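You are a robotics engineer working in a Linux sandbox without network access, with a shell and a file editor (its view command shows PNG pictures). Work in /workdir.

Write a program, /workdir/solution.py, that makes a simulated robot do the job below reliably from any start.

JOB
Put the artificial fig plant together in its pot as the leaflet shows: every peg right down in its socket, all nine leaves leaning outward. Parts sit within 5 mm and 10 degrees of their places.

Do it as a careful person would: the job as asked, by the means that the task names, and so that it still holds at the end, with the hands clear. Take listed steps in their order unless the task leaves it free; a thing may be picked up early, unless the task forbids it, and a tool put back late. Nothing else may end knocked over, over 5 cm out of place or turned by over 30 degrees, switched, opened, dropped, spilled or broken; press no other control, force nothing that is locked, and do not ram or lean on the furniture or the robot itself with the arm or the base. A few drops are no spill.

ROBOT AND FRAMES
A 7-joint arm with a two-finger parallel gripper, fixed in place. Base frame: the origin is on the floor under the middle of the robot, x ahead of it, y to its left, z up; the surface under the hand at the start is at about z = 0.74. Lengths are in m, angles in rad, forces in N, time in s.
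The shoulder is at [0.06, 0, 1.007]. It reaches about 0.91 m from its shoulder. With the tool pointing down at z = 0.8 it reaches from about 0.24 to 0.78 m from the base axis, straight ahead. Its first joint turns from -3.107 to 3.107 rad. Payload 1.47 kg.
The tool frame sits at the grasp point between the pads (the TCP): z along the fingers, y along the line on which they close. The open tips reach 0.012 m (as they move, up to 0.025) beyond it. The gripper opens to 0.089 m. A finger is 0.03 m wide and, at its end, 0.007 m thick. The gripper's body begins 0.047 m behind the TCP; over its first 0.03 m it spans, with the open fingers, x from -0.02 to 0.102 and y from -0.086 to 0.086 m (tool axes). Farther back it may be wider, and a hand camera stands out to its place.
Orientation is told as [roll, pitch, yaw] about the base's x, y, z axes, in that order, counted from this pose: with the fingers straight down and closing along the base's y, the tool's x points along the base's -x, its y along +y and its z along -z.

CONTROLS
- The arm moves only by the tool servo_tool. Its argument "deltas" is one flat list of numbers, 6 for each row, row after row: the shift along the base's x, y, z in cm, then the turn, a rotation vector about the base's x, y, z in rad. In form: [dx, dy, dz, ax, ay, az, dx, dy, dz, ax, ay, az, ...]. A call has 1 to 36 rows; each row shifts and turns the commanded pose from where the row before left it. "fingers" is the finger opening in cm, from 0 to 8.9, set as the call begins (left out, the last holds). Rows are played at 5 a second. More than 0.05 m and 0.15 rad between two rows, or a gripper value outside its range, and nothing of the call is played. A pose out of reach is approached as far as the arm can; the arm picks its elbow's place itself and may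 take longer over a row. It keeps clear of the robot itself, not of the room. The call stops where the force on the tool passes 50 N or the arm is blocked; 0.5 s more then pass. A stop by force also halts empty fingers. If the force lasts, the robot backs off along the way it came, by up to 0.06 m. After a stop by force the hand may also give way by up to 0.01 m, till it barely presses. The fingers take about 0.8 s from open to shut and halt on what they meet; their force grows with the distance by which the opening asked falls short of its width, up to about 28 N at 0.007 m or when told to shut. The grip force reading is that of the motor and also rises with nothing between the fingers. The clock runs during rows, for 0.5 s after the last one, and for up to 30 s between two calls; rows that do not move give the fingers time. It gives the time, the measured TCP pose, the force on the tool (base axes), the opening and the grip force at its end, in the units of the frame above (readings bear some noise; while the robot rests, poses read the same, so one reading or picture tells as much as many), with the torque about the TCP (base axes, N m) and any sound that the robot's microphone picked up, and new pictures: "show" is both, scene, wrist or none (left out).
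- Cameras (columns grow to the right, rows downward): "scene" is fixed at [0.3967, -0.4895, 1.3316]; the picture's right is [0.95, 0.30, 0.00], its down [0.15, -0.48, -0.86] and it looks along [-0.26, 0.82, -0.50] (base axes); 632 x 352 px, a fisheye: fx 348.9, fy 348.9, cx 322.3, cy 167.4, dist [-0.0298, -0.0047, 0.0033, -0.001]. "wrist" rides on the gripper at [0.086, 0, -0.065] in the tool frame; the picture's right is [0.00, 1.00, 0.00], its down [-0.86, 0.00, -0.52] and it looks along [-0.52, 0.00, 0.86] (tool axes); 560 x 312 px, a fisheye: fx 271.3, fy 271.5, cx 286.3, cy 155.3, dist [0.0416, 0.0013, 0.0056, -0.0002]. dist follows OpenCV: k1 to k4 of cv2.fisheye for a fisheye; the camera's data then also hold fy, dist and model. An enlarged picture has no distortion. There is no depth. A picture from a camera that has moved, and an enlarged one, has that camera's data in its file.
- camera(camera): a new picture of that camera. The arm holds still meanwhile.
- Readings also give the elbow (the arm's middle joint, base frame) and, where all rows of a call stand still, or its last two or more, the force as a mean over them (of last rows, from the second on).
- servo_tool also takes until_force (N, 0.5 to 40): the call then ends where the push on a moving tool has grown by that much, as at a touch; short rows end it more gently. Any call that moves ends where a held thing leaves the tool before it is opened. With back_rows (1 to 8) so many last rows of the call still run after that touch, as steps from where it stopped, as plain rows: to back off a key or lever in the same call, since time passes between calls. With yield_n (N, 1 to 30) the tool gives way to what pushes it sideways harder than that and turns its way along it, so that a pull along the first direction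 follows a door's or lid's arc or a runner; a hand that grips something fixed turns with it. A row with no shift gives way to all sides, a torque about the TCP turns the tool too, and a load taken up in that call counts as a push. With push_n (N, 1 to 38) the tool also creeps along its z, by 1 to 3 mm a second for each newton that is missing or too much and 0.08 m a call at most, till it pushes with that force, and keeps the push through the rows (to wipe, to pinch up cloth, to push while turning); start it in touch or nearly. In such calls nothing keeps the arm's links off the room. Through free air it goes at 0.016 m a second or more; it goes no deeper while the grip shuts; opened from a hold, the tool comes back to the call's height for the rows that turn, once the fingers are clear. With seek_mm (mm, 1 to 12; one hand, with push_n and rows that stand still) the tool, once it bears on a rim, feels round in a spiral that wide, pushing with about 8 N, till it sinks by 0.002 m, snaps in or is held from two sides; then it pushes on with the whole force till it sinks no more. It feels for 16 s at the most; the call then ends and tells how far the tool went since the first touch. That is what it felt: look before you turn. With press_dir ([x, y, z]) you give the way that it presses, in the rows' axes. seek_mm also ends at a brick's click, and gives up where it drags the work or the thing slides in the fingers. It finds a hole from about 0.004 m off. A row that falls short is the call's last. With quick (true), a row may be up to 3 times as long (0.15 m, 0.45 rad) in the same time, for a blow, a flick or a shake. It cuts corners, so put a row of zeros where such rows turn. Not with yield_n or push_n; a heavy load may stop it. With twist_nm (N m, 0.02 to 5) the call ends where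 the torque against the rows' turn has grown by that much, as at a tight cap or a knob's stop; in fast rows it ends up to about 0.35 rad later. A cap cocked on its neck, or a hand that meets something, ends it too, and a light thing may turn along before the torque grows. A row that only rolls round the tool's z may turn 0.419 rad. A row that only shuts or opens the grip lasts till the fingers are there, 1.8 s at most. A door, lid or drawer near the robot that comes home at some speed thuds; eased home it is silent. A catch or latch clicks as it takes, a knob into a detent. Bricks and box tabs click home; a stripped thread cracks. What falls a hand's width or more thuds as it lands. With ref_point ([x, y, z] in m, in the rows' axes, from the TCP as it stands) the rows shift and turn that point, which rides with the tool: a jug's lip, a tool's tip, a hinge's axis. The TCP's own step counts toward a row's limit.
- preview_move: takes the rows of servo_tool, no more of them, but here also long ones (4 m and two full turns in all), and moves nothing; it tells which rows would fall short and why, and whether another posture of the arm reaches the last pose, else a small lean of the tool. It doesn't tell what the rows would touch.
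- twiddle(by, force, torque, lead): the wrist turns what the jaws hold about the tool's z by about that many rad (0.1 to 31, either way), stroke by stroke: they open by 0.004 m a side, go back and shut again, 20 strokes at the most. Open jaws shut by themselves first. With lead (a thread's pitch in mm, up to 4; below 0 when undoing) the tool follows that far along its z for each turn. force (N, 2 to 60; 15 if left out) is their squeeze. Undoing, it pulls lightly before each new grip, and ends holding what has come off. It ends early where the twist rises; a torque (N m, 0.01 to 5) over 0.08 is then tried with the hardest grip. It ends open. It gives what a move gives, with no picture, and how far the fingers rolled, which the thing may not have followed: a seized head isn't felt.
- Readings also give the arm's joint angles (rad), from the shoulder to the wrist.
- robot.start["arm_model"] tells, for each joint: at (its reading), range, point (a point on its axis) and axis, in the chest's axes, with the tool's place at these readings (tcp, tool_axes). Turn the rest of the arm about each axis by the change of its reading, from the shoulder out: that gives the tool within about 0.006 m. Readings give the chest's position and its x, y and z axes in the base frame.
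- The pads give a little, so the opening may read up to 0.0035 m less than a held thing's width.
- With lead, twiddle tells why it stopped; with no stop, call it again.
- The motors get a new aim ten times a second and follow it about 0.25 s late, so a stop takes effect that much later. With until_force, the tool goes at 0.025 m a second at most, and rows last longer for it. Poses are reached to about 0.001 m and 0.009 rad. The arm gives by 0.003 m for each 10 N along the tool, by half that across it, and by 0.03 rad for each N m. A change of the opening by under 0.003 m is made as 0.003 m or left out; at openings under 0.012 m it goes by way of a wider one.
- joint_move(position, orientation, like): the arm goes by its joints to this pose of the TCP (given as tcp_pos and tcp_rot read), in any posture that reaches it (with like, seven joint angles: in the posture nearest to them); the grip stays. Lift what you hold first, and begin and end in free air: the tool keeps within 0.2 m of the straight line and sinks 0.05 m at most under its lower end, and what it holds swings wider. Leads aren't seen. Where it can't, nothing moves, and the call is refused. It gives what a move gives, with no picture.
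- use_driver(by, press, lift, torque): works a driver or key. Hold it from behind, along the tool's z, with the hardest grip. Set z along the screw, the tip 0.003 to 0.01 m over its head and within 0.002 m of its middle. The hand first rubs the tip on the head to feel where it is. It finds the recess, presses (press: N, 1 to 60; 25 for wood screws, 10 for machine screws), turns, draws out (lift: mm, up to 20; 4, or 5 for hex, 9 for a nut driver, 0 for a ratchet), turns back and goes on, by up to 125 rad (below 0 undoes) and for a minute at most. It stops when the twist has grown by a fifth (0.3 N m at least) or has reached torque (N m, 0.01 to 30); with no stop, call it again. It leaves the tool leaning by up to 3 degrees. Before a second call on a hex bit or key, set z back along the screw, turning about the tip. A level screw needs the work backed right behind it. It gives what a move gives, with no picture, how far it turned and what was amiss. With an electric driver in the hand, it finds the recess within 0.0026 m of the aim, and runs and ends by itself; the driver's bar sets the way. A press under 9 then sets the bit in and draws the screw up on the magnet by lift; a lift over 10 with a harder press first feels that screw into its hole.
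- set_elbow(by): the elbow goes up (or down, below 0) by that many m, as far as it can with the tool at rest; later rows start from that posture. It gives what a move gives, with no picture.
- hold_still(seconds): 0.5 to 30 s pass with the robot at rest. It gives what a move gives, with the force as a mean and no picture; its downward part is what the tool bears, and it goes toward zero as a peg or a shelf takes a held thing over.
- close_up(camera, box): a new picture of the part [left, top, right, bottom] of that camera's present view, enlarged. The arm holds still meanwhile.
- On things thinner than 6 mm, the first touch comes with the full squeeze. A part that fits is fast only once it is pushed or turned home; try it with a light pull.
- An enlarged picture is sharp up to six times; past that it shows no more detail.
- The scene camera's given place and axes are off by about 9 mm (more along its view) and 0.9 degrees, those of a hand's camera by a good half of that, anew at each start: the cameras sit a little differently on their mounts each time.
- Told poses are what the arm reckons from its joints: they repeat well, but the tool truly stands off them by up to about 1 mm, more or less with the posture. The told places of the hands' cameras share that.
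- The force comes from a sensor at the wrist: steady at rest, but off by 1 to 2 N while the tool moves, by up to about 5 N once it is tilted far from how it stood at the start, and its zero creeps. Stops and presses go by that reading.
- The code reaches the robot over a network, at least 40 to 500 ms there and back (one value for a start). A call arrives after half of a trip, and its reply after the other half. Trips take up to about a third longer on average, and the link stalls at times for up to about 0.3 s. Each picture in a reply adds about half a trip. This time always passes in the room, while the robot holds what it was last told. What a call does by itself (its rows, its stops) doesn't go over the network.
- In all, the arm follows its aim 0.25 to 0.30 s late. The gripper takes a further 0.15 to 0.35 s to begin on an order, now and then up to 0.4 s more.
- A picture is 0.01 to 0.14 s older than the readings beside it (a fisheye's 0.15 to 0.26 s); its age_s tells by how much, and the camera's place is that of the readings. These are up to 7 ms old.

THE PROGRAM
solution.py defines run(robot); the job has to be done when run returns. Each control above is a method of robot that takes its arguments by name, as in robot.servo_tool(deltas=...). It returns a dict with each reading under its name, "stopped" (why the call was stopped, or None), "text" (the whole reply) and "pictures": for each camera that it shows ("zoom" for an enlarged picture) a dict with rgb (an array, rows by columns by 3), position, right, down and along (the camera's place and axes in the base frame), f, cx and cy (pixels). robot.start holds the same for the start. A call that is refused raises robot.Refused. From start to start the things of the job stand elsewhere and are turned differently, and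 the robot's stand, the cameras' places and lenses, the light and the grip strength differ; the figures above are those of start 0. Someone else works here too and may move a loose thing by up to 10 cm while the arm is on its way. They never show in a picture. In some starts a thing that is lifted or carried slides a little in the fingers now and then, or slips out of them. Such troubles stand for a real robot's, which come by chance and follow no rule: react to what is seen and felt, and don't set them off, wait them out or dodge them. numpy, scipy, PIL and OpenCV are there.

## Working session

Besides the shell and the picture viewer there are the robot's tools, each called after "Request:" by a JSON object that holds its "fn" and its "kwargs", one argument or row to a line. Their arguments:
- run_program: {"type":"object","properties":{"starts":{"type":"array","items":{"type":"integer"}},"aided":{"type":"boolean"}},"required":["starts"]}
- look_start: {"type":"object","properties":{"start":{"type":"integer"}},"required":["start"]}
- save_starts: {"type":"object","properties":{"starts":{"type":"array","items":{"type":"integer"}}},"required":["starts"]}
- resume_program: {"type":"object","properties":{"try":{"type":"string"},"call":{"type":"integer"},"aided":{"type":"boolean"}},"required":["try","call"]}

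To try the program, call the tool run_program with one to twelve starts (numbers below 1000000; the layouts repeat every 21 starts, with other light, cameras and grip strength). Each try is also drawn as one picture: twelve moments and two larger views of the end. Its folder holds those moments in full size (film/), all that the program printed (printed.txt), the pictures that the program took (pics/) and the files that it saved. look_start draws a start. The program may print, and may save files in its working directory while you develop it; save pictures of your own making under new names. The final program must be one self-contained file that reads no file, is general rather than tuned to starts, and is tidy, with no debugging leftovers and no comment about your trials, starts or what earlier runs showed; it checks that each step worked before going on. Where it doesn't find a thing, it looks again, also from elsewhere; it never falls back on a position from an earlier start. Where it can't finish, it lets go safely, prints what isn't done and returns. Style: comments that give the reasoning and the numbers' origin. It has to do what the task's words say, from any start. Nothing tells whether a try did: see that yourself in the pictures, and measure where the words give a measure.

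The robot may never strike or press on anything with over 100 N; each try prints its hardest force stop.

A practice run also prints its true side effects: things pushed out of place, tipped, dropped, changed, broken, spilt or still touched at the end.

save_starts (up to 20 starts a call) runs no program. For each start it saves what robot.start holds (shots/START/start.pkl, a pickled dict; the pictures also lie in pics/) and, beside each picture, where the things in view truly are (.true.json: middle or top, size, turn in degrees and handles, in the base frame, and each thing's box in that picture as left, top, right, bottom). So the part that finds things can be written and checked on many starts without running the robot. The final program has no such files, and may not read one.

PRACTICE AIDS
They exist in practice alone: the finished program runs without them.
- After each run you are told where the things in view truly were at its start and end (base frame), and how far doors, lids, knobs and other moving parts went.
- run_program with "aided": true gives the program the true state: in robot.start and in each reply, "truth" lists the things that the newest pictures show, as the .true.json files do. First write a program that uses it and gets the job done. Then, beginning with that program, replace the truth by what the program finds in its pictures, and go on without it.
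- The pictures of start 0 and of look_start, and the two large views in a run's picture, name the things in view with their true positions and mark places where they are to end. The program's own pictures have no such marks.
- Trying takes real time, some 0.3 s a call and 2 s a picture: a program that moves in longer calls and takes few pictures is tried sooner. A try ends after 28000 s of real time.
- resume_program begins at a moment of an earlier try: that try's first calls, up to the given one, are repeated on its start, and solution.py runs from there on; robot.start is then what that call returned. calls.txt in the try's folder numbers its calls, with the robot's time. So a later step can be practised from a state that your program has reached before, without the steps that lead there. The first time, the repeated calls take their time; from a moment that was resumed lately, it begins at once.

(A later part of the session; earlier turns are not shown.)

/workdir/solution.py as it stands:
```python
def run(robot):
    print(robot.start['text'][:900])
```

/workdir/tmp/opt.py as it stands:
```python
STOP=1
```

```bash
cd /workdir; sed -n 1,270p src/h_job.py
```

```text
# ---------------------------------------------------------------- the job

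class Job:
    """Looks over the table, then moves one part at a time. Whatever goes wrong raises a Setback, after which
    `advance` goes on from what is then known."""
    PATIENCE = 12  # setbacks in a row, with no part added, before it gives up

    def __init__(self, robot):
        self.hand = Hand(robot)
        self.scene = self.plant = self.planner = None
        self.table = 0.74  # as the task gives it, until the pot has been measured
        self.held = self.gripped = self.grasp = None  # a part, how it was gripped and how it was last seen to sit
        self.bound_for_plant = False
        self.way_back = None  # the pose to return to when the hand is down among things
        self.clues = []       # where things that are missing were last seen
        self.doubt = False    # whether the plant has to be looked over before the hand comes near it

    # ------------------------------------------------------------ moving and looking

    @property
    def things(self):
        return self.scene.things if self.scene else []

    def router(self, opening=0.0):
        load = self.held and apply(inv(self.grasp.G), self.held.shape.cloud(7 * MM))
        floor = self.plant.cloud[:, 2].max() if self.doubt else 0.0
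        return Router(self.hand.joints, Room(self.things, self.table), max(opening, self.hand.opening), load, floor)

    def move(self, T, posture=None, **how):
        """Moves the tool and makes sure that the load is still there. Tells whether the hand got to the end."""
        arrived = self.hand.go(T, **how) if posture is None else self.hand.repose(T, posture)
        if self.held:
            self.held.T = self.hand.T @ inv(self.grasp.G)
            if self.hand.opening < self.grasp.width - 4 * MM:  # the pads give by 3.5 mm at most
                part, self.held = self.held, None
                self.clues.append(part.middle)
                self.mistrust_plant()
                raise Setback('the %s slipped out of the fingers' % part.name)
        return arrived

    def mistrust_plant(self):
        """After a mishap near it. The pot is so light that it slides away at a touch that cannot be felt."""
        if self.plant and norm(self.hand.T[:2, 3] - self.plant.pot.T[:2, 3]) < 0.3:
            self.doubt = True

    def creep(self, T, step=8 * MM):
        """A short move close to things."""
        if not self.move(T, step=step, swing=0.05, rest=3, until_force=10):
            if not self.held:
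                self.hand.joints.barred.append(T)
            self.mistrust_plant()
            raise Setback('the hand met something')

    def withdraw(self):
        if self.way_back is not None:
            T, self.way_back = self.way_back, None
            self.move(T, step=10 * MM, swing=0.05, rest=1)

    def reaches(self, T, opening=None):
        """Travels to a pose through free air, if there is a way."""
        self.withdraw()
        hand = self.hand
        stages = self.router(opening or 0.0).route(hand.T, hand.q, T)
        if stages is None:
            return False
        stopped = False
        with contextlib.suppress(hand.robot.Refused):
            stopped = not all(self.move(*stage) for stage in stages)
            if not stopped and hand.can_go(T):
                stopped = not self.move(T, rest=3, opening=opening)
                if not stopped:
                    return True
        hand.joints.barred.append(T)
        if stopped:
            self.mistrust_plant()
            raise Setback('the arm stopped short')
        return False

    def travel(self, *poses, opening=None):
        """Travels to the first of these poses that can be reached."""
        if not any(self.reaches(T, opening) for T in poses):
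            self.hand.joints.barred.append(poses[0])
            raise Setback('no free way for the hand')

    def ring(self, target, count, stances, above=0.0):
        """Goes round a target and yields at up to `count` stops. stances: distances and slants, best first."""
        self.withdraw()
        router, stops = self.router(), []
        for heading in bearing(target) + (np.arange(count) + 0.5) * 2 * np.pi / count:
            for distance, slant in stances:
                T = viewpoint(target, distance, heading, slant * DEG, above)
                q = self.hand.joints.solve(T)
                if q is not None and router.clear(T, q, 30 * MM):
                    stops.append((q[6], T))
                    break
        for _, T in sorted(stops, key=lambda stop: stop[0], reverse=bool(self.hand.q[6] > 0)):
            if self.reaches(T):
                yield T

    # ------------------------------------------------------------ finding things

    def sweep(self):
        """Fisheye pictures of the whole table, from two arcs round the robot that end where the table does. The
        picture's long side lies along the radius, and the fingers are shut to hide little."""
        hand, views = self.hand, []
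        start = angle = bearing(hand.T[:3, 3])
        white = table_colour([hand.lens])

        def stop(radius, height, side):
            eye = np.array([0.06 + radius * np.cos(angle), radius * np.sin(angle), self.table + height])
            return viewpoint(eye, 0, angle + side * np.pi / 2, 12 * DEG)

        inner, outer = (0.38, 0.35, 1), (0.57, 0.39, -1)
        hand.grip(0)
        posture = hand.joints.solve(stop(*inner))
        if posture is not None:  # the arm may start with its elbow to one side
            with contextlib.suppress(hand.robot.Refused):
                hand.repose(stop(*inner), posture)
        # The top fills 0.25 to 0.5 of a picture from over it, and under 0.1 once the outer arc has left it.
        for arc, way, ended in ((inner, -1, lambda blue: blue < 0.2),
                                (outer, 1, lambda blue: blue < 0.12 and angle > start),
                                (inner, -1, lambda blue: angle < start + 0.45)):
            blue = 1.0
            while True:
                with contextlib.suppress(Setback):  # the pictures overlap widely, so a stop may be left out
                    if self.reaches(stop(*arc)):
                        views.append(hand.look())
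                        blue = (classes(views[-1], white)['table'] * ~views[-1].handed()).mean()
                if ended(blue) or way * (angle - start) > 2.1:
                    break
                angle += way * 17 * DEG
        return views

    def survey(self):
        hand = self.hand
        hand.locate_camera()
        views = self.sweep()
        if len(views) < 6:
            raise Setback('the hand cannot get over the table')
        hand.read_mount([hand.lens] + views)
        scene = self.scene = Scene(views, self.table)
        # The pot and the holders are large and are seen from all round, so they tell how the camera is turned.
        scene.find(views, FIXTURES[:3])
        hand.calibrate([hand.lens, views[0]], [(t, best_views(t, views, 6)) for t in scene.things], 6 * MM, views)
        for thing in scene.things:
            settle(thing, best_views(thing, views, 4), scene.things, 2 * MM, starts=4)
        scene.find(views, self.missing())
        if self.missing():
            self.search(lambda: not self.missing())

    def missing(self):
        known = collections.Counter((t.kind, t.size) for t in self.things + [self.held] if t)
        return list((collections.Counter(FIXTURES + STEPS) - known).elements())

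    def lose(self, thing):
        self.things.remove(thing)
        self.clues.append(thing.middle)

    def search(self, enough):
        """Looks for what is missing: where it was last seen, and then all over the table until it has enough."""
        self.withdraw()
        self.hand.grip(0)
        low, high = self.scene.edge.min(0), self.scene.edge.max(0)
        places = [p for p in itertools.product(*(np.arange(a + 0.1, b, 0.2) for a, b in zip(low, high)))
                  if inside(self.scene.edge, p) > 0.05 and norm(p) < 0.8]
        clues, self.clues = self.clues, []
        places.sort(key=lambda p: norm(p - (clues[0] if clues else self.hand.T[:3, 3])[:2]))
        for k, place in enumerate(clues + places):
            if not self.missing() or k >= len(clues) and enough():
                return
            target = np.r_[place[:2], self.table + 0.02]
            views = [self.hand.look() for _ in self.ring(target, 6, ((0.33, 28), (0.42, 28), (0.5, 15), (0.42, 42)))]
            if views:
                for thing in [t for t in self.things if t.kind != 'leaflet' and not self.in_plant(t)]:
                    if norm(thing.middle - target) < 0.2 and all(
                            self.scene.gone(thing, view) for view in best_views(thing, views, 2) or views):
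                        self.things.remove(thing)
                self.scene.find(views, self.missing(), target)

    def in_plant(self, thing):
        return self.plant is not None and thing in [self.plant.pot] + self.plant.parts

    def gauge(self):
        """Measures the pot from close by. That gives the table's height, the turn of the three-sided socket and,
        with the fingers, the last word on how the camera sits."""
        hand = self.hand
        pot = next(t for t in self.things if t.kind == 'pot')
        boss = apply(pot.T, UP * POT_BOSS * MM)
        hand.grip(30 * MM)
        views = [hand.look(boss, 0.06) for _ in self.ring(boss, 4, ((0.19, 25), (0.25, 20), (0.32, 15)), 0.1)]
        if len(views) < 2 or fit(pot, views, self.things, [3, 3, 2, 0.2, 0.2, 0.1], 8 * MM) < 0.5:
            self.lose(pot)
            raise Setback('the pot is not where it was')
        hand.grip(20 * MM)
        hand.calibrate(views + [hand.look(apply(hand.T, UP * 0.01), 0.03)], [(pot, views)], 2.5 * MM, views)
        pot.T = pot.T @ turn(z=key_turn(pot, views))
        self.table = self.scene.table = pot.T[2, 3]
        self.plant, self.planner = Plant(pot), Planner(hand.joints, self.table, self.scene.edge)

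    # ------------------------------------------------------------ looking the plant over

    def find_pot(self):
        """Finds the pot near where it stood, by looking in under the leaves."""
        pot = self.plant.pot
        views = [self.hand.look() for _ in self.ring(pot.middle, 8, ((0.45, 42), (0.56, 42), (0.5, 28), (0.55, 15)))]
        found = self.scene.without([pot] + self.plant.parts).find(views, [('pot', None)], pot.middle)
        if not found:
            raise Setback('the pot is not to be seen')
        pot.T = shift(*(found[0].T - pot.T)[:2, 3]) @ pot.T
        self.plant.carry(pot)

    def review(self):
        """Looks at the plant from all round, and keeps in it only the parts that are down in their sockets."""
        plant, pot, X = self.plant, self.plant.pot, self.plant.cloud
        middle = np.r_[pot.T[:2, 3], max(X[:, 2].max() - 0.1, pot.middle[2])]
        stances = (0.3, 35), (0.36, 35), (0.4, 22), (0.45, 12)
        views = [self.hand.look(X, 0.015) for _ in self.ring(middle, 4, stances)]
        tries = [([d, d, 1, 0.1, 0.1, 0.1], 2 * d * MM) for d in (2, 7)]
        if len(views) < 2 or refit(pot, views, self.things, tries) < 0.5:
            self.find_pot()
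            raise Setback('the pot had moved')
        plant.measure(views, self.things)
        self.doubt, astray = False, []
        for part in plant.parts[::-1]:
            if plant.on(part) or part.kind == 'gravel' and plant.parts[1:]:
                continue  # what stands on it shows that it is in place
            agrees = fit_in_place(part, views, self.things)
            if agrees > 0.45 and seated(part, 3 * MM):  # from this far, heights are good to 1 mm
                plant.carry(part)
                continue
            plant.parts.remove(part)
            astray.append(part.name)
            if agrees < 0.6:
                self.lose(part)
        if astray:
            raise Setback('not in place: ' + ', '.join(astray))

    # ------------------------------------------------------------ taking a part

    def order(self):
        return Order(self.planner, self.plant, self.things)

    def close_look(self, part, *more):
        """An enlarged picture of a part's handle and what is near it, and of other points if given."""
        X = part.cloud(7 * MM)
        return self.hand.look(np.concatenate([X[norm(X - centre(part)) < 0.05], *more]), 4 * MM)

    def inspect(self, part, poses, opening):
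        """Measures a loose part from the first of these poses that can be reached, or else from any side, and
        makes sure that its neighbours are still there too."""
        self.travel(*poses, *(viewpoint(part.middle, 0.25, bearing(part.middle) + heading * DEG, slant * DEG)
                              for slant in (25, 50) for heading in (90, -90, 45, -45, 135, -135, 0)), opening=opening)
        wide, view = self.hand.look(), self.hand.look(part.cloud(7 * MM), 12 * MM)
        moved = [t for t in self.things if t is not part and t.kind != 'leaflet' and not self.in_plant(t)
                 and norm(t.middle - centre(part)) < 0.25 and self.scene.gone(t, wide)]
        if all(settle(part, [view], self.things, reach) < 0.65 for reach in (6 * MM, 12 * MM, 4 * MM)):
            moved.append(part)
        for thing in moved:
            self.lose(thing)
        if moved:
            raise Setback('not where it was: ' + ', '.join(t.name for t in moved))
        return view

    def push(self, part):
        """Pushes a part that cannot be taken as it lies, and then looks for it anew."""
        part.parked += 1
        self.inspect(part, [], 0.0)
        plan = self.planner.push(part, [t for t in self.things if t is not part])
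```

```bash
cd /workdir; sed -n 271,530p src/h_job.py
```

```text
        if plan is None:
            raise Setback('no way to move the ' + part.name)
        start, end = plan
        self.travel(shift(z=STANDOFF) @ start, opening=0.0)
        self.way_back = self.hand.T
        self.creep(start)
        self.lose(part)
        self.move(end, step=4 * MM, rest=1, until_force=10)
        self.way_back = shift(z=STANDOFF) @ self.hand.T
        self.hand.joints.barred.append(start)  # should this not have helped, it is tried in another way
        self.mistrust_plant()
        raise Setback('the %s had to be pushed free' % part.name)

    def take(self, part, for_plant):
        hand = self.hand

        def planned():
            plan = self.order().into_plant(part) if for_plant else self.order().aside(part)
            if plan is None:
                raise Setback('no way to take the %s as it lies' % part.name)
            return plan.grasp

        # One picture tells distance poorly, so the first is taken from beside the way in.
        grasp = planned()
        views = [self.inspect(part, [part.T @ grasp.G @ shift(0, side * aside, -back) for aside, back in (
            (0.08, 0.08), (0.06, 0.13), (0.04, 0.06)) for side in (1, -1)], grasp.opening)]
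        grasp = planned()
        self.travel(part.T @ grasp.G @ shift(z=-STANDOFF), opening=grasp.opening)
        self.way_back = hand.T
        for back, reach in ((15 * MM, 4 * MM), (0, 2 * MM), (0, 1.5 * MM), (0, 1.5 * MM)):
            view = self.close_look(part)
            if settle(part, views + [view], self.things, reach) < 0.5 or agreement(part.traces[-1:]) < 0.4:
                self.lose(part)
                raise Setback('the %s has moved' % part.name)
            if apart(hand.T @ shift(z=0.02), part.T @ grasp.G @ shift(z=0.02))[0] < 0.6 * MM:
                break
            self.creep(part.T @ grasp.G @ shift(z=-back))
        self.pinch(part, grasp)
        self.bound_for_plant = for_plant

    def pinch(self, part, grasp):
        hand = self.hand
        G, way = inv(part.T) @ hand.T, way_out(part)
        if not -3.5 * MM < hand.grip(0) - grasp.width < 2.5 * MM:
            hand.grip(grasp.opening)
            self.lose(part)
            raise Setback('the fingers did not close on the ' + part.name)
        self.things.remove(part)
        self.held, self.way_back, self.bound_for_plant = part, None, False
        self.grasp = self.gripped = Grasp(part, centred(part, G))
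        self.move(shift(*way * STANDOFF) @ hand.T, step=8 * MM, rest=2)
        self.regard(self.close_look(part))

    def regard(self, view):
        """Measures how the held part sits; it may slide and pivot between the pads. One picture hardly tells
        its distance, so that is kept as it was gripped unless the part has plainly moved."""
        part, G = self.held, self.gripped.G
        view = copy.copy(view)
        view.opening -= 1.6 * MM  # next to the pads their shadow hides the part's edges
        part.T = view.tool @ inv(G)
        pivot = jaws(part, G)
        sight = pivot[:3, 3] - apply(inv(part.T), view.T[:3, 3])
        pivot = pivot @ turn(y=np.arctan2(sight @ pivot[:3, 0], sight[2]))  # z along the line of sight
        tries = ([0.7, 0.3, 0.1, 1.5, 1, 1.5], 2 * MM), ([4, 0.3, 2, 4, 10, 4], 8 * MM)
        if refit(part, [view], self.things, tries, pivot) < 0.6:
            self.bound_for_plant = False
            raise Setback('the %s is not seen as it was gripped' % part.name)
        self.grasp = Grasp(part, inv(part.T) @ view.tool)
        distance, angle = apart(inv(G) @ pivot, inv(self.grasp.G) @ pivot)
        if distance > 1.5 * MM or angle > 4 * DEG:
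            self.gripped = self.grasp

    # ------------------------------------------------------------ putting it in

    def sight(self, part, reach):
        """Measures a base with the part over it or in it. A trunk stands loosely and tips with its load."""
        base = part.base
        X = base.cloud(7 * MM)
        view = self.close_look(part, X[X[:, 2] > X[:, 2].max() - 0.05])
        if part is self.held:
            part.T = view.tool @ inv(self.grasp.G)
        tip, spin = (0.2, 0.1) if base.kind == 'pot' else (1.5, 2)
        tries = [([d, d, d / 2, tip * wide, tip * wide, spin * wide], 2 * d * MM)
                 for d, wide in ((reach / MM / 2, 1), (3, 1.5), (8, 2))]
        start = base.T
        if refit(base, [view], self.things + [part], tries, np.eye(4)) < 0.55:
            base.T, self.doubt = start, True
            raise Setback('the plant is not where it was')
        self.plant.carry(base)
        return view

    def offset(self, reach):
        """Where the tip of the held part's peg is, from where it belongs and in the socket's axes."""
        part, tip = self.held, UP * -peg_length(self.held)
        self.regard(self.sight(part, reach))
        return apply(inv(part.place) @ part.T, tip) - tip

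    def over_seat(self, height, nudge=(0, 0, 0)):
        """The tool's pose with the held part at a height over its seat. nudge: x and y (mm) and a tilt (degrees)."""
        tip = shift(z=-peg_length(self.held))
        return (self.held.place @ shift(nudge[0] * MM, nudge[1] * MM, height)
                @ tip @ turn(y=nudge[2] * DEG) @ inv(tip) @ self.grasp.G)

    def lower(self, nudge):
        """Lines the peg up with its socket and pushes it in. Tells whether it went right down."""
        part, peg = self.held, peg_length(self.held)
        for _ in range(3):  # each move errs by about 0.4 mm; a leaf's slot takes 1.1 along and 0.7 across
            self.creep(self.over_seat(peg + 2.5 * MM, nudge), 4 * MM)
            if (abs(self.offset(1.5 * MM)[:2] / MM - nudge[:2]) < (0.6, 0.35)).all():
                break
        # The trunks give way under the push, so it aims well past the seat and ends by force.
        for push in (5, 8, 12):
            self.move(self.over_seat(-6 * MM, nudge), step=1.2 * MM, rest=1, until_force=push)
            height, nudge = self.offset(3 * MM)[2], (0, 0, 0)
            if not MM < height < peg - 5 * MM:  # else it is in the socket, but rubbing
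                break
        if abs(height - peg) < 5 * MM:
            # It stands on the socket's rim. That tells what the picture cannot: how far it is from the camera.
            sight = unit(apply(part.T, -UP * peg) - (self.hand.T @ self.hand.mount)[:3, 3])
            part.T = shift(*sight * np.clip((peg - height) / (sight @ part.place[:3, 2]), -8 * MM, 8 * MM)) @ part.T
            self.grasp = self.gripped = Grasp(part, inv(part.T) @ self.hand.T)
        return height < 2 * MM  # that is as well as one picture tells it

    def insert(self):
        plant, part, peg = self.plant, self.held, peg_length(self.held)
        part.base, seats = plant.base(part), plant.seats(part)
        costs = [self.planner.seat_cost(self.planner.socket_room(part.at(place), self.things), place, self.grasp)
                 for place in plant.places(part)]
        self.bound_for_plant = (plant.lacking[0] == (part.kind, part.size) and min(costs) < np.inf
                                and self.grasp.gap(self.grasp.trunk) > -1.5 * MM)
        if not self.bound_for_plant:
            raise Setback('the %s cannot go in as it is held' % part.name)
        part.seat = seats[np.argmin(costs)]
        # The first look is from over the whole plant, in case it has been moved.
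        clear = max(plant.cloud[:, 2].max() + 10 * MM - part.place[2, 3], 35 * MM)
        self.travel(*(self.over_seat(peg + height) for height in (clear, 35 * MM, 15 * MM)))
        self.way_back = self.hand.T
        self.offset(5 * MM)
        self.creep(self.over_seat(peg + 10 * MM))
        self.offset(3 * MM)
        tilt = 4 * (part.kind == 'leaf')  # then one edge of the peg finds the slot first
        if not any(map(self.lower, ((0, 0, 0), (0, 0, 0), (0, 0, tilt), (1.2, 0, -tilt), (-1.2, 0, 0)))):
            self.bound_for_plant = False
            raise Setback('the %s does not go in' % part.name)
        self.let_go(self.grasp.release)
        plant.attach(part, part.seat)
        self.doubt = True
        if fit_in_place(part, [self.sight(part, 6 * MM)], self.things) > 0.55 and seated(part, 1.5 * MM):
            plant.carry(part)
            self.doubt = not plant.lacking  # the finished plant is looked over once more

    def let_go(self, opening):
        """Opens the fingers and draws them back along their own length, as far as the arm reaches."""
        hand = self.hand
        self.things.append(self.held)
        self.held = self.way_back = None
        hand.grip(opening)
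        ends = [hand.T @ shift(z=-share * STANDOFF) for share in (1, 0.75, 0.5)]
        self.move(next((T for T in ends if hand.joints.track(T, hand.q) is not None), ends[-1]), step=6 * MM, rest=3)

    def park(self):
        part, order = self.held, self.order()
        self.withdraw()
        end = self.planner.parking(part, self.grasp, self.things, lambda T: order.later(part, T))
        if end is None:
            raise Setback('no room to put down the ' + part.name)
        self.travel(shift(z=STANDOFF) @ end @ self.grasp.G)
        self.way_back = self.hand.T
        with contextlib.suppress(Setback):
            self.regard(self.close_look(part))
        self.move(shift(z=6 * MM) @ end @ self.grasp.G, step=10 * MM, until_force=4)
        self.move(shift(z=-MM) @ end @ self.grasp.G, step=1.2 * MM, rest=1, until_force=3)
        part.parked += 1
        self.let_go(self.grasp.opening)
        part.T = settled(part, part.T)
        if settle(part, [self.hand.look(part.cloud(7 * MM), 15 * MM)], self.things, 8 * MM) < 0.65:
            self.lose(part)
            raise Setback('the %s did not stay as it was put down' % part.name)

    # ------------------------------------------------------------ all of it

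    @property
    def lacking(self):
        return self.plant.lacking if self.plant else STEPS

    def at_hand(self):
        """Whether the thing that is needed next has been found."""
        due = self.lacking[0] if self.plant else FIXTURES[0]
        return any((t.kind, t.size) == due and not self.in_plant(t) for t in self.things)

    def advance(self):
        """Does the next thing that is needed."""
        if self.scene is None:
            self.survey()
        elif self.held and self.bound_for_plant and not self.doubt:
            self.insert()
        elif self.held:
            self.park()
        elif self.doubt:
            self.review()
        elif self.clues or not self.at_hand():
            self.search(self.at_hand)
            if not self.at_hand():
                raise Setback('not found: ' + ', '.join(Thing(*m).name for m in self.missing()))
        elif self.plant is None:
            self.gauge()
        else:
            part, how = self.order().next(*self.lacking[0])
            if how == 'push':
                self.push(part)
            else:
                self.take(part, how == 'in')

    def build(self):
        setbacks, fewest = 0, len(STEPS)
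        while (self.lacking or self.doubt) and setbacks < self.PATIENCE:
            try:
                self.advance()
            except (Setback, self.hand.robot.Refused) as setback:
                print('Setback: %s.' % setback)
                setbacks += 1
                if setbacks % 5 == 0:  # what was out of reach may not be from here
                    self.hand.joints.barred.clear()
            if len(self.lacking) < fewest:
                print('The %s is in.' % self.plant.parts[-1].name)
                setbacks, fewest = 0, len(self.lacking)
                self.hand.joints.barred.clear()

    def leave(self):
        """Puts down what is still in the hand, and lifts the hand clear of everything."""
        with contextlib.suppress(Setback):
            if self.held:
                self.park()
        with contextlib.suppress(Setback):
            self.withdraw()
            if self.held:
                drop = self.held.cloud(7 * MM)[:, 2].min() - self.table + 5 * MM
                self.move(shift(z=-drop) @ self.hand.T, step=4 * MM, rest=1, until_force=3)
                self.let_go(self.grasp.opening)
        up = self.router().rise(self.hand.T, self.hand.q, self.table + 0.4)  # the plant is 0.31 m high
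        if up:
            self.hand.go(up[0], rest=2)


def run(robot):
    job = Job(robot)
    try:
        job.build()
    finally:
        job.leave()
    if job.lacking:
        print('Not done. Still to be put in:', ', '.join(Thing(*step).name for step in job.lacking))
    else:
        print('All parts were put in, but the last check could not be made.' if job.doubt else 'The plant is complete.')
```

```bash
cd /workdir; cat dev/opt.py; cat dev/build.py; cat dev/lg; python dev/opt.py 99; wc -l solution.py; python -c "import ast;ast.parse(open('solution.py').read())"; cat tmp/b4.py
```

```text
import sys,pickle,subprocess
# usage: opt.py STOP [statefile] [python edits on d]
s='STOP=%s\n'%sys.argv[1]
if len(sys.argv)>2:
    d=pickle.load(open(sys.argv[2],'rb'))
    import os; D=os.path.dirname(sys.argv[2]); d['call']=int(sys.argv[2].split('_')[-1][:-4])
    st=pickle.load(open(D+'/start0.pkl','rb')) if os.path.exists(D+'/start0.pkl') else pickle.load(open(D+'/wide.pkl','rb'))['start']
    d['start0']={k:v for k,v in st.items() if k not in('pictures','truth','text')}
    if len(sys.argv)>3: exec(sys.argv[3])
    s+='STATE=%r\n'%pickle.dumps(d)
open('tmp/opt.py','w').write(s)
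subprocess.run('python dev/build.py dev/aid.py dev/trace.py tmp/opt.py',shell=True)
import sys,glob
src=''.join(open(f).read() for f in sorted(glob.glob('/workdir/src/*.py')))
open('/workdir/dev/lib.py','w').write(src)
if len(sys.argv)>1:
    open('/workdir/solution.py','w').write(src+''.join('\n\n'+open(f).read() for f in sys.argv[1:] if f!='final'))
#!/bin/bash
# lg RUN pattern [width]
grep -E "$2" /workdir/runs/$1*/log.txt -h | sed 's/np.float64//g; s/, /,/g; s/  */ /g; s/stopped in row \([0-9]*\): the force on the tool changed.*/STOP\1/' | cut -c1-${3:-150}
2481 solution.py
import glob,re,numpy as np
for f in sorted(glob.glob('runs/0[23]*/log.txt')):
    L=open(f).read().split('\n')
    for i,l in enumerate(L):
        m=re.search(r'Setback: the (.*) slipped',l)
        if not m: continue
        name=m[1]; j=max(k for k in range(i) if 'PINCH' in L[k]) if any('PINCH' in x for x in L[:i]) else 0
        mv=[(x.split()[2][0],float(x.split()[0]),eval(re.search(r' p (\[.*?\])',x)[1])) for x in L[j:i] if re.search(r' (servo|joint) \d+ \{',x)]
        land=None
        for x in L[i:i+150]:
            t=re.search(r'truth (.*) (\[.*\]) (\d+)',x)
            if t and all(w in t[1] for w in name.split()): land=(eval(t[2]),t[3]); break
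        print(f[5:-8],name,'n=%d'%len(mv),' '.join('%s%s'%(a,np.round(p,2).tolist()) for a,t,p in mv[-2:]).replace(', ',','),'dt %.1f'%(float(l.split()[0])-mv[-1][1]),'since pinch %.1f'%(float(l.split()[0])-mv[0][1]),'->',land)
```

```bash
cd /workdir; cat dev/aid.py dev/trace.py; cat dev/off.py
```

```text
# ---- development helpers
import pickle, time, os
def overlay(view,traces,z=1,flip=True):
    im=cv2.resize((255*(view.rgb/255.)**0.75).astype(np.uint8),None,fx=z,fy=z,interpolation=cv2.INTER_CUBIC)
    for t in traces:
        if t.vid==id(view):
            for u,h in zip(t.u,t.hits()):
                x,y=np.round((u+0.5)*z-0.5).astype(int); im[y:y+2,x:x+2]=(255,255,0) if h else (255,0,0)
    return np.ascontiguousarray(im[::-1,::-1] if flip else im)
NSHOT=[0]
_ti=Trace.__init__
def _tinit(self,view,*a): self.vid=id(view); _ti(self,view,*a)
Trace.__init__=_tinit
def shot(name,view,things=()):
    NSHOT[0]+=1
    cv2.imwrite('v%03d_%s.jpg'%(NSHOT[0],name.replace(' ','_')),overlay(view,[t for th in things for t in getattr(th,'traces',[])])[...,::-1])
def six(T): return np.round(np.r_[T[:3,3]/MM,rotvec(T[:3,:3])/DEG],2).tolist()
def from_truth(t):
    n=t['name']; c=np.array(t['centre']); R=turn(z=t['yaw']*DEG)
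    if 'leaflet' in n: return Thing('leaflet',None,shift(c[0],c[1],0.74)@R@turn(z=np.pi/2))
    if 'holder' in n: return Thing('holder',None,shift(c[0],c[1],0.74)@R@turn(z=np.pi/2))
    if 'pot' in n: return Thing('pot',None,shift(c[0],c[1],0.74)@R@turn(z=60*DEG))
    if 'gravel' in n: return Thing('gravel',None,shift(c[0],c[1],c[2]-0.008))
    if 'bud' in n: return Thing('bud',None,shift(c[0],c[1],c[2]-0.0185))
    if 'trunk' in n:
        th=Thing('trunk',LENGTHS.index(n.split()[0])); m=apply(turn(z=60*DEG),th.shape.corners); m=(m.min(0)+m.max(0))/2
        th.T=shift(*c)@R@shift(*-m)@turn(z=60*DEG); return th
    if 'leaf' in n:
        th=Thing('leaf',SIZES.index(n.split()[0])); th.T=shift(*c)@R@turn(y=t['tilt']*DEG)@shift(*-th.shape.middle); return th
Hand.error=property(lambda h:inv(MOUNT)@h.mount,lambda h,e:setattr(h,'mount',MOUNT@e))
# ---- development tracing: wraps the job's steps, logs fits and saves overlays
import traceback, builtins
JOB=[None]; LOGF=open('log.txt','w'); TRUTH={}
def L(*a):
    j=JOB[0]; t=j.hand.reply.get('time',0) if j else 0
    LOGF.write('%6.1f #%d '%(t,NCALL[0])+' '.join(str(x) for x in a)+'\n'); LOGF.flush()
_print=print
def print(*a):
    L('>>',*a)
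    if not str(a[0]).endswith(' is in.'): _print('%.0f'%JOB[0].hand.reply.get('time',0),*a)
NCALL=[0]; DEEP=[0]
_fit=fit
def fit(thing,views,others,sigma,reach,pivot=None,riders=(),**how):
    T0=thing.T; a=_fit(thing,views,others,sigma,reach,pivot,riders,**how)
    if not DEEP[0]:
        P=pose(p=thing.shape.middle) if pivot is None else pivot
        if thing.kind in('leaf','trunk','bud') and pivot is None: P=pose(p=UP*np.mean(handle(thing)[:2])*MM)
        L('   fit',thing.name,'r%.1f'%(reach/MM),'a %.2f'%a,[round(float(agreement([t])),2) for t in thing.traces] if len(views)>1 and not riders else '',six(inv(T0@P)@thing.T@P))
        v=views[-1]; v.tr=getattr(v,'tr',{}); v.tr[id(thing)]=thing.traces
        if not hasattr(v,'n'): NSHOT[0]+=1; v.n='v%03d_%d_%s_%s.jpg'%(NSHOT[0],NCALL[0],PHASE[0],thing.name.replace(' ','_'))
        cv2.imwrite(v.n,overlay(v,[t for tr in v.tr.values() for t in tr])[...,::-1],[1,80])
    return a
PHASE=['']
def quiet(cls,name):
    f=getattr(cls,name)
    def g(*a,**k):
        DEEP[0]+=1
        try: return f(*a,**k)
        finally: DEEP[0]-=1
    setattr(cls,name,g)
quiet(Scene,'find'); quiet(Scene,'gone')
def gdesc(G):
    z=-G[:3,2]; y=G[:3,1]; psi=np.degrees(np.arctan2(-y[0],y[1])); zz=turn(z=-psi*DEG)[:3,:3]@z; return 'spin %.0f pitch %.0f'%(psi,np.degrees(np.arctan2(-zz[0],zz[2])))
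def traced(name):
    f=getattr(Job,name)
    def g(self,*a,**k):
        PHASE[0]=name; t0=time.process_time(); L(name.upper(),*[x.name+' '+str(x.T[:3,3].round(3))+' tilt %.0f'%(lean(x.T)/DEG) if isinstance(x,Thing) else gdesc(x.G) if isinstance(x,Grasp) else '' if callable(x) else x for x in a])
        try: return f(self,*a,**k)
        finally:
            if name in('survey','search'): L('  things',*['%s %s %.0f;'%(t.name,t.middle.round(3),lean(t.T)/DEG) for t in self.things if not self.in_plant(t)],'missing',self.missing())
            if name in('survey','gauge'): L('  camera',six(self.hand.error),'told',(self.hand.told_mount[:3,3]/MM).round(2).tolist(),'table %.4f'%self.table)
            if name=='insert' and self.plant.parts: p=self.plant.parts[-1]; L('  sits',p.name,six(inv(p.seat)@p.sits),'lean %.1f'%(lean(p.T)/DEG))
            if name=='review': L('  reviewed',*['%s %s;'%(p.name,np.round(six(inv(p.seat)@p.sits),1).tolist()) for p in self.plant.parts])
            if name=='gauge' and self.plant: L('  potyaw %.1f'%((bearing(self.plant.pot.T[:3,0])/DEG-60)%120),'true',POTYAW[0]%120)
            if name in('survey','search','gauge','insert','park','review'):
                pickle.dump(dump(self),open('state_%d.pkl'%NCALL[0],'wb'))
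    setattr(Job,name,g)
_offset=Job.offset
def offset(self,reach):
    o=_offset(self,reach); L('   offset',np.round(o/MM,2).tolist(),'rot',np.round(six(inv(self.held.place)@self.held.T)[3:],1).tolist(),terr(self.held)); return o
def terr(part):
    c=[np.array(t['centre']) for t in SEEN[0] if part.name.split()[-1] in t['name']]
    if not c or part.kind!='leaf': return ''
    c=min(c,key=lambda c:norm(c-part.middle)); return 'terr %s'%np.round((apply(inv(part.T),c)-part.shape.middle)/MM,1).tolist()
SEEN=[[]]
Job.offset=offset
def dump(j):
    ix=lambda t:j.things.index(t)
    return j.scene and dict(told=j.hand.told_mount,error=j.hand.error,table=j.table,white=j.scene.white,edge=j.scene.edge,things=[(t.kind,t.size,t.T,t.parked) for t in j.things],clues=j.clues,T=j.hand.T,
                doubt=j.doubt,held=j.held and (j.held.kind,j.held.size,j.grasp.G,j.bound_for_plant),plant=j.plant and (ix(j.plant.pot) if j.plant.pot in j.things else None,[(ix(p),p.seat) for p in j.plant.parts if p in j.things]))
def restore(j,d):
    j.hand.told_mount=d.get('told',MOUNT); j.hand.lens.place(j.hand); j.hand.T=j.hand.lens.tool; j.hand.error=d['error']; j.table=d['table']; s=j.scene=Scene.__new__(Scene); s.table,s.white,s.edge=d['table'],d['white'],d['edge']; s.things=[]; j.clues=d['clues']; j.doubt=d.get('doubt',False)
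    for k,z,T,n in d['things']: s.things.append(Thing(k,z,T)); s.things[-1].parked=n
    if d['plant']:
        j.plant=Plant(s.things[d['plant'][0]]); j.planner=Planner(j.hand.joints,j.table,s.edge)
        for i,seat in d['plant'][1]: j.plant.attach(s.things[i],seat)
    if d['held']: k,z,G,b=d['held']; j.held=Thing(k,z,j.hand.T@inv(G)); j.grasp=j.gripped=Grasp(j.held,G); j.bound_for_plant=b
for n in ('survey','search','gauge','take','pinch','insert','park','let_go','lower','review','find_pot','push'): traced(n)
class Spy:
    def __init__(s,r):
        s.r=r; s.start=r.start; s.Refused=r.Refused
        if STATE:
            d=pickle.loads(STATE); s.now=r.servo_tool(deltas=[0]*6,show='wrist'); s.start=dict(d['start0'],pictures=s.now['pictures'],width=s.now['width']); NCALL[0]=d['call']+1
    def __getattr__(s,n):
        f=getattr(s.r,n)
        def g(**k):
            try: rep=f(**k)
            except s.Refused as e: L('   REFUSED',n,str(e)[:200],k); raise
            NCALL[0]+=1
            if n in('servo_tool','joint_move'):
                L('  ',n[:5],len(k.get('deltas',()))//6,{a:round(b,2) for a,b in k.items() if a in('fingers','until_force')},'p',rep['tcp_pos'],'F',rep['wrist_force'],'w',rep['width'],(rep['stopped'] or '')[:60],rep.get('sound') or '','q',np.round(rep['joint angles'],2).tolist(),*(['like',np.round(np.subtract(rep['joint angles'],k['like']),2).tolist()] if 'like' in k else []))
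                Q[0]=rep['joint angles']
            if n=='servo_tool':
                CMD[0]=None if rep['stopped'] or CMD[0] is None else CMD[0]+np.reshape(k['deltas'],(-1,6))[:,:3].sum(0)/100
            if n=='joint_move': CMD[0]=None
            if n=='preview_move' and 'every row' not in rep['text']: L('   PREVIEW',rep['text'][:200],'q',Q[0])
            if n in('camera','close_up'):
                pic=next(iter(rep['pictures'].values())); R=np.array([pic['right'],pic['down'],pic['along']]).T; p=(pose(R,pic['position'])@inv(JOB[0].hand.told_mount))[:3,3]
                if CMD[0] is None: CMD[0]=p; L('    @ reset')
                else: L('    @',np.round((p-CMD[0])/MM,2).tolist(),'aim',np.round((p-JOB[0].hand.T[:3,3])/MM,2).tolist())
            if n=='camera' and SAVE_WIDE: cv2.imwrite('w%04d.jpg'%NCALL[0],np.asarray(rep['pictures']['wrist']['rgb'])[::-1,::-1,::-1])
            if n=='camera': WIDE.append((NCALL[0],rep['pictures']['wrist'],JOB[0].hand.opening))
            if rep.get('truth'): SEEN[0]=rep['truth']
            for t in rep.get('truth') or []:
                if 'pot' in t['name']: POTYAW[0]=t['yaw']
                LAST[t.get('id',t['name'])]=t
                old=TRUTH.setdefault(t['name'],[]); c=np.array(t['centre'])
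                if not any(norm(c-o)<0.004 for o in old): old.append(c); L('      truth',t['name'],t['centre'],t.get('tilt'))
            return rep
        return g
Q=[0]; CMD=[None]; POTYAW=[0]; LAST={}; SAVE_WIDE=False; WIDE=[]; STATE=None; STOP=99
_Job=Job; _run=run
class Job(_Job):
    def __init__(self,robot):
        JOB[0]=self; _Job.__init__(self,robot)
        if STATE: self.hand.reply=robot.now; restore(self,pickle.loads(STATE))
    def advance(self):
        if 14-len(self.lacking)>=STOP: raise KeyboardInterrupt
        _Job.advance(self)
def run(robot):
    t0=time.process_time(); spy=Spy(robot); pickle.dump({k:v for k,v in spy.start.items() if k not in('pictures','truth','text')},open('start0.pkl','wb'))
    try: _run(spy)
    except KeyboardInterrupt: pass
    except Exception: L(traceback.format_exc()); _print(traceback.format_exc()[-900:])
    pickle.dump(dict(wide=WIDE,start=robot.start,error=JOB[0].hand.error,told=JOB[0].hand.told_mount),open('wide.pkl','wb'))
import sys; sys.path.insert(0,'/workdir/dev')
from sv import *
def job_at(run,n):
    d=state(run,n); D=glob.glob('/workdir/runs/%s*'%run)[0]; w=pickle.load(open(D+'/wide.pkl','rb')); r=Rob(); r.start=w['start'] if 'wrist' in w['start'].get('pictures',{}) else pickle.load(open(sorted(glob.glob('/workdir/runs/*_%s/wide.pkl'%D.split('_')[-1]))[0],'rb'))['start']; j=Job(r)
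    j.hand.error=d['error']; j.table=d['table']; s=j.scene=Scene.__new__(Scene); s.table,s.white,s.edge=d['table'],d['white'],d['edge']; s.things=[]; j.clues=d['clues']; j.doubt=d.get('doubt',False)
    for k,z,T,n in d['things']: s.things.append(Thing(k,z,T)); s.things[-1].parked=n
    if d['plant']:
        j.plant=Plant(s.things[d['plant'][0]]); j.planner=Planner(j.hand.joints,j.table,s.edge)
        for i,seat in d['plant'][1]: j.plant.attach(s.things[i],seat)
    j.hand.T=d['T']; q=j.hand.joints.solve(d['T']); j.hand.reply=dict(r.start); j.hand.reply['joint angles']=q; j.hand.reply['width']=0.02
    if d['held']: k,z,G,b=d['held']; j.held=Thing(k,z,j.hand.T@inv(G)); j.grasp=j.gripped=Grasp(j.held,G); j.bound_for_plant=b
    return j
```

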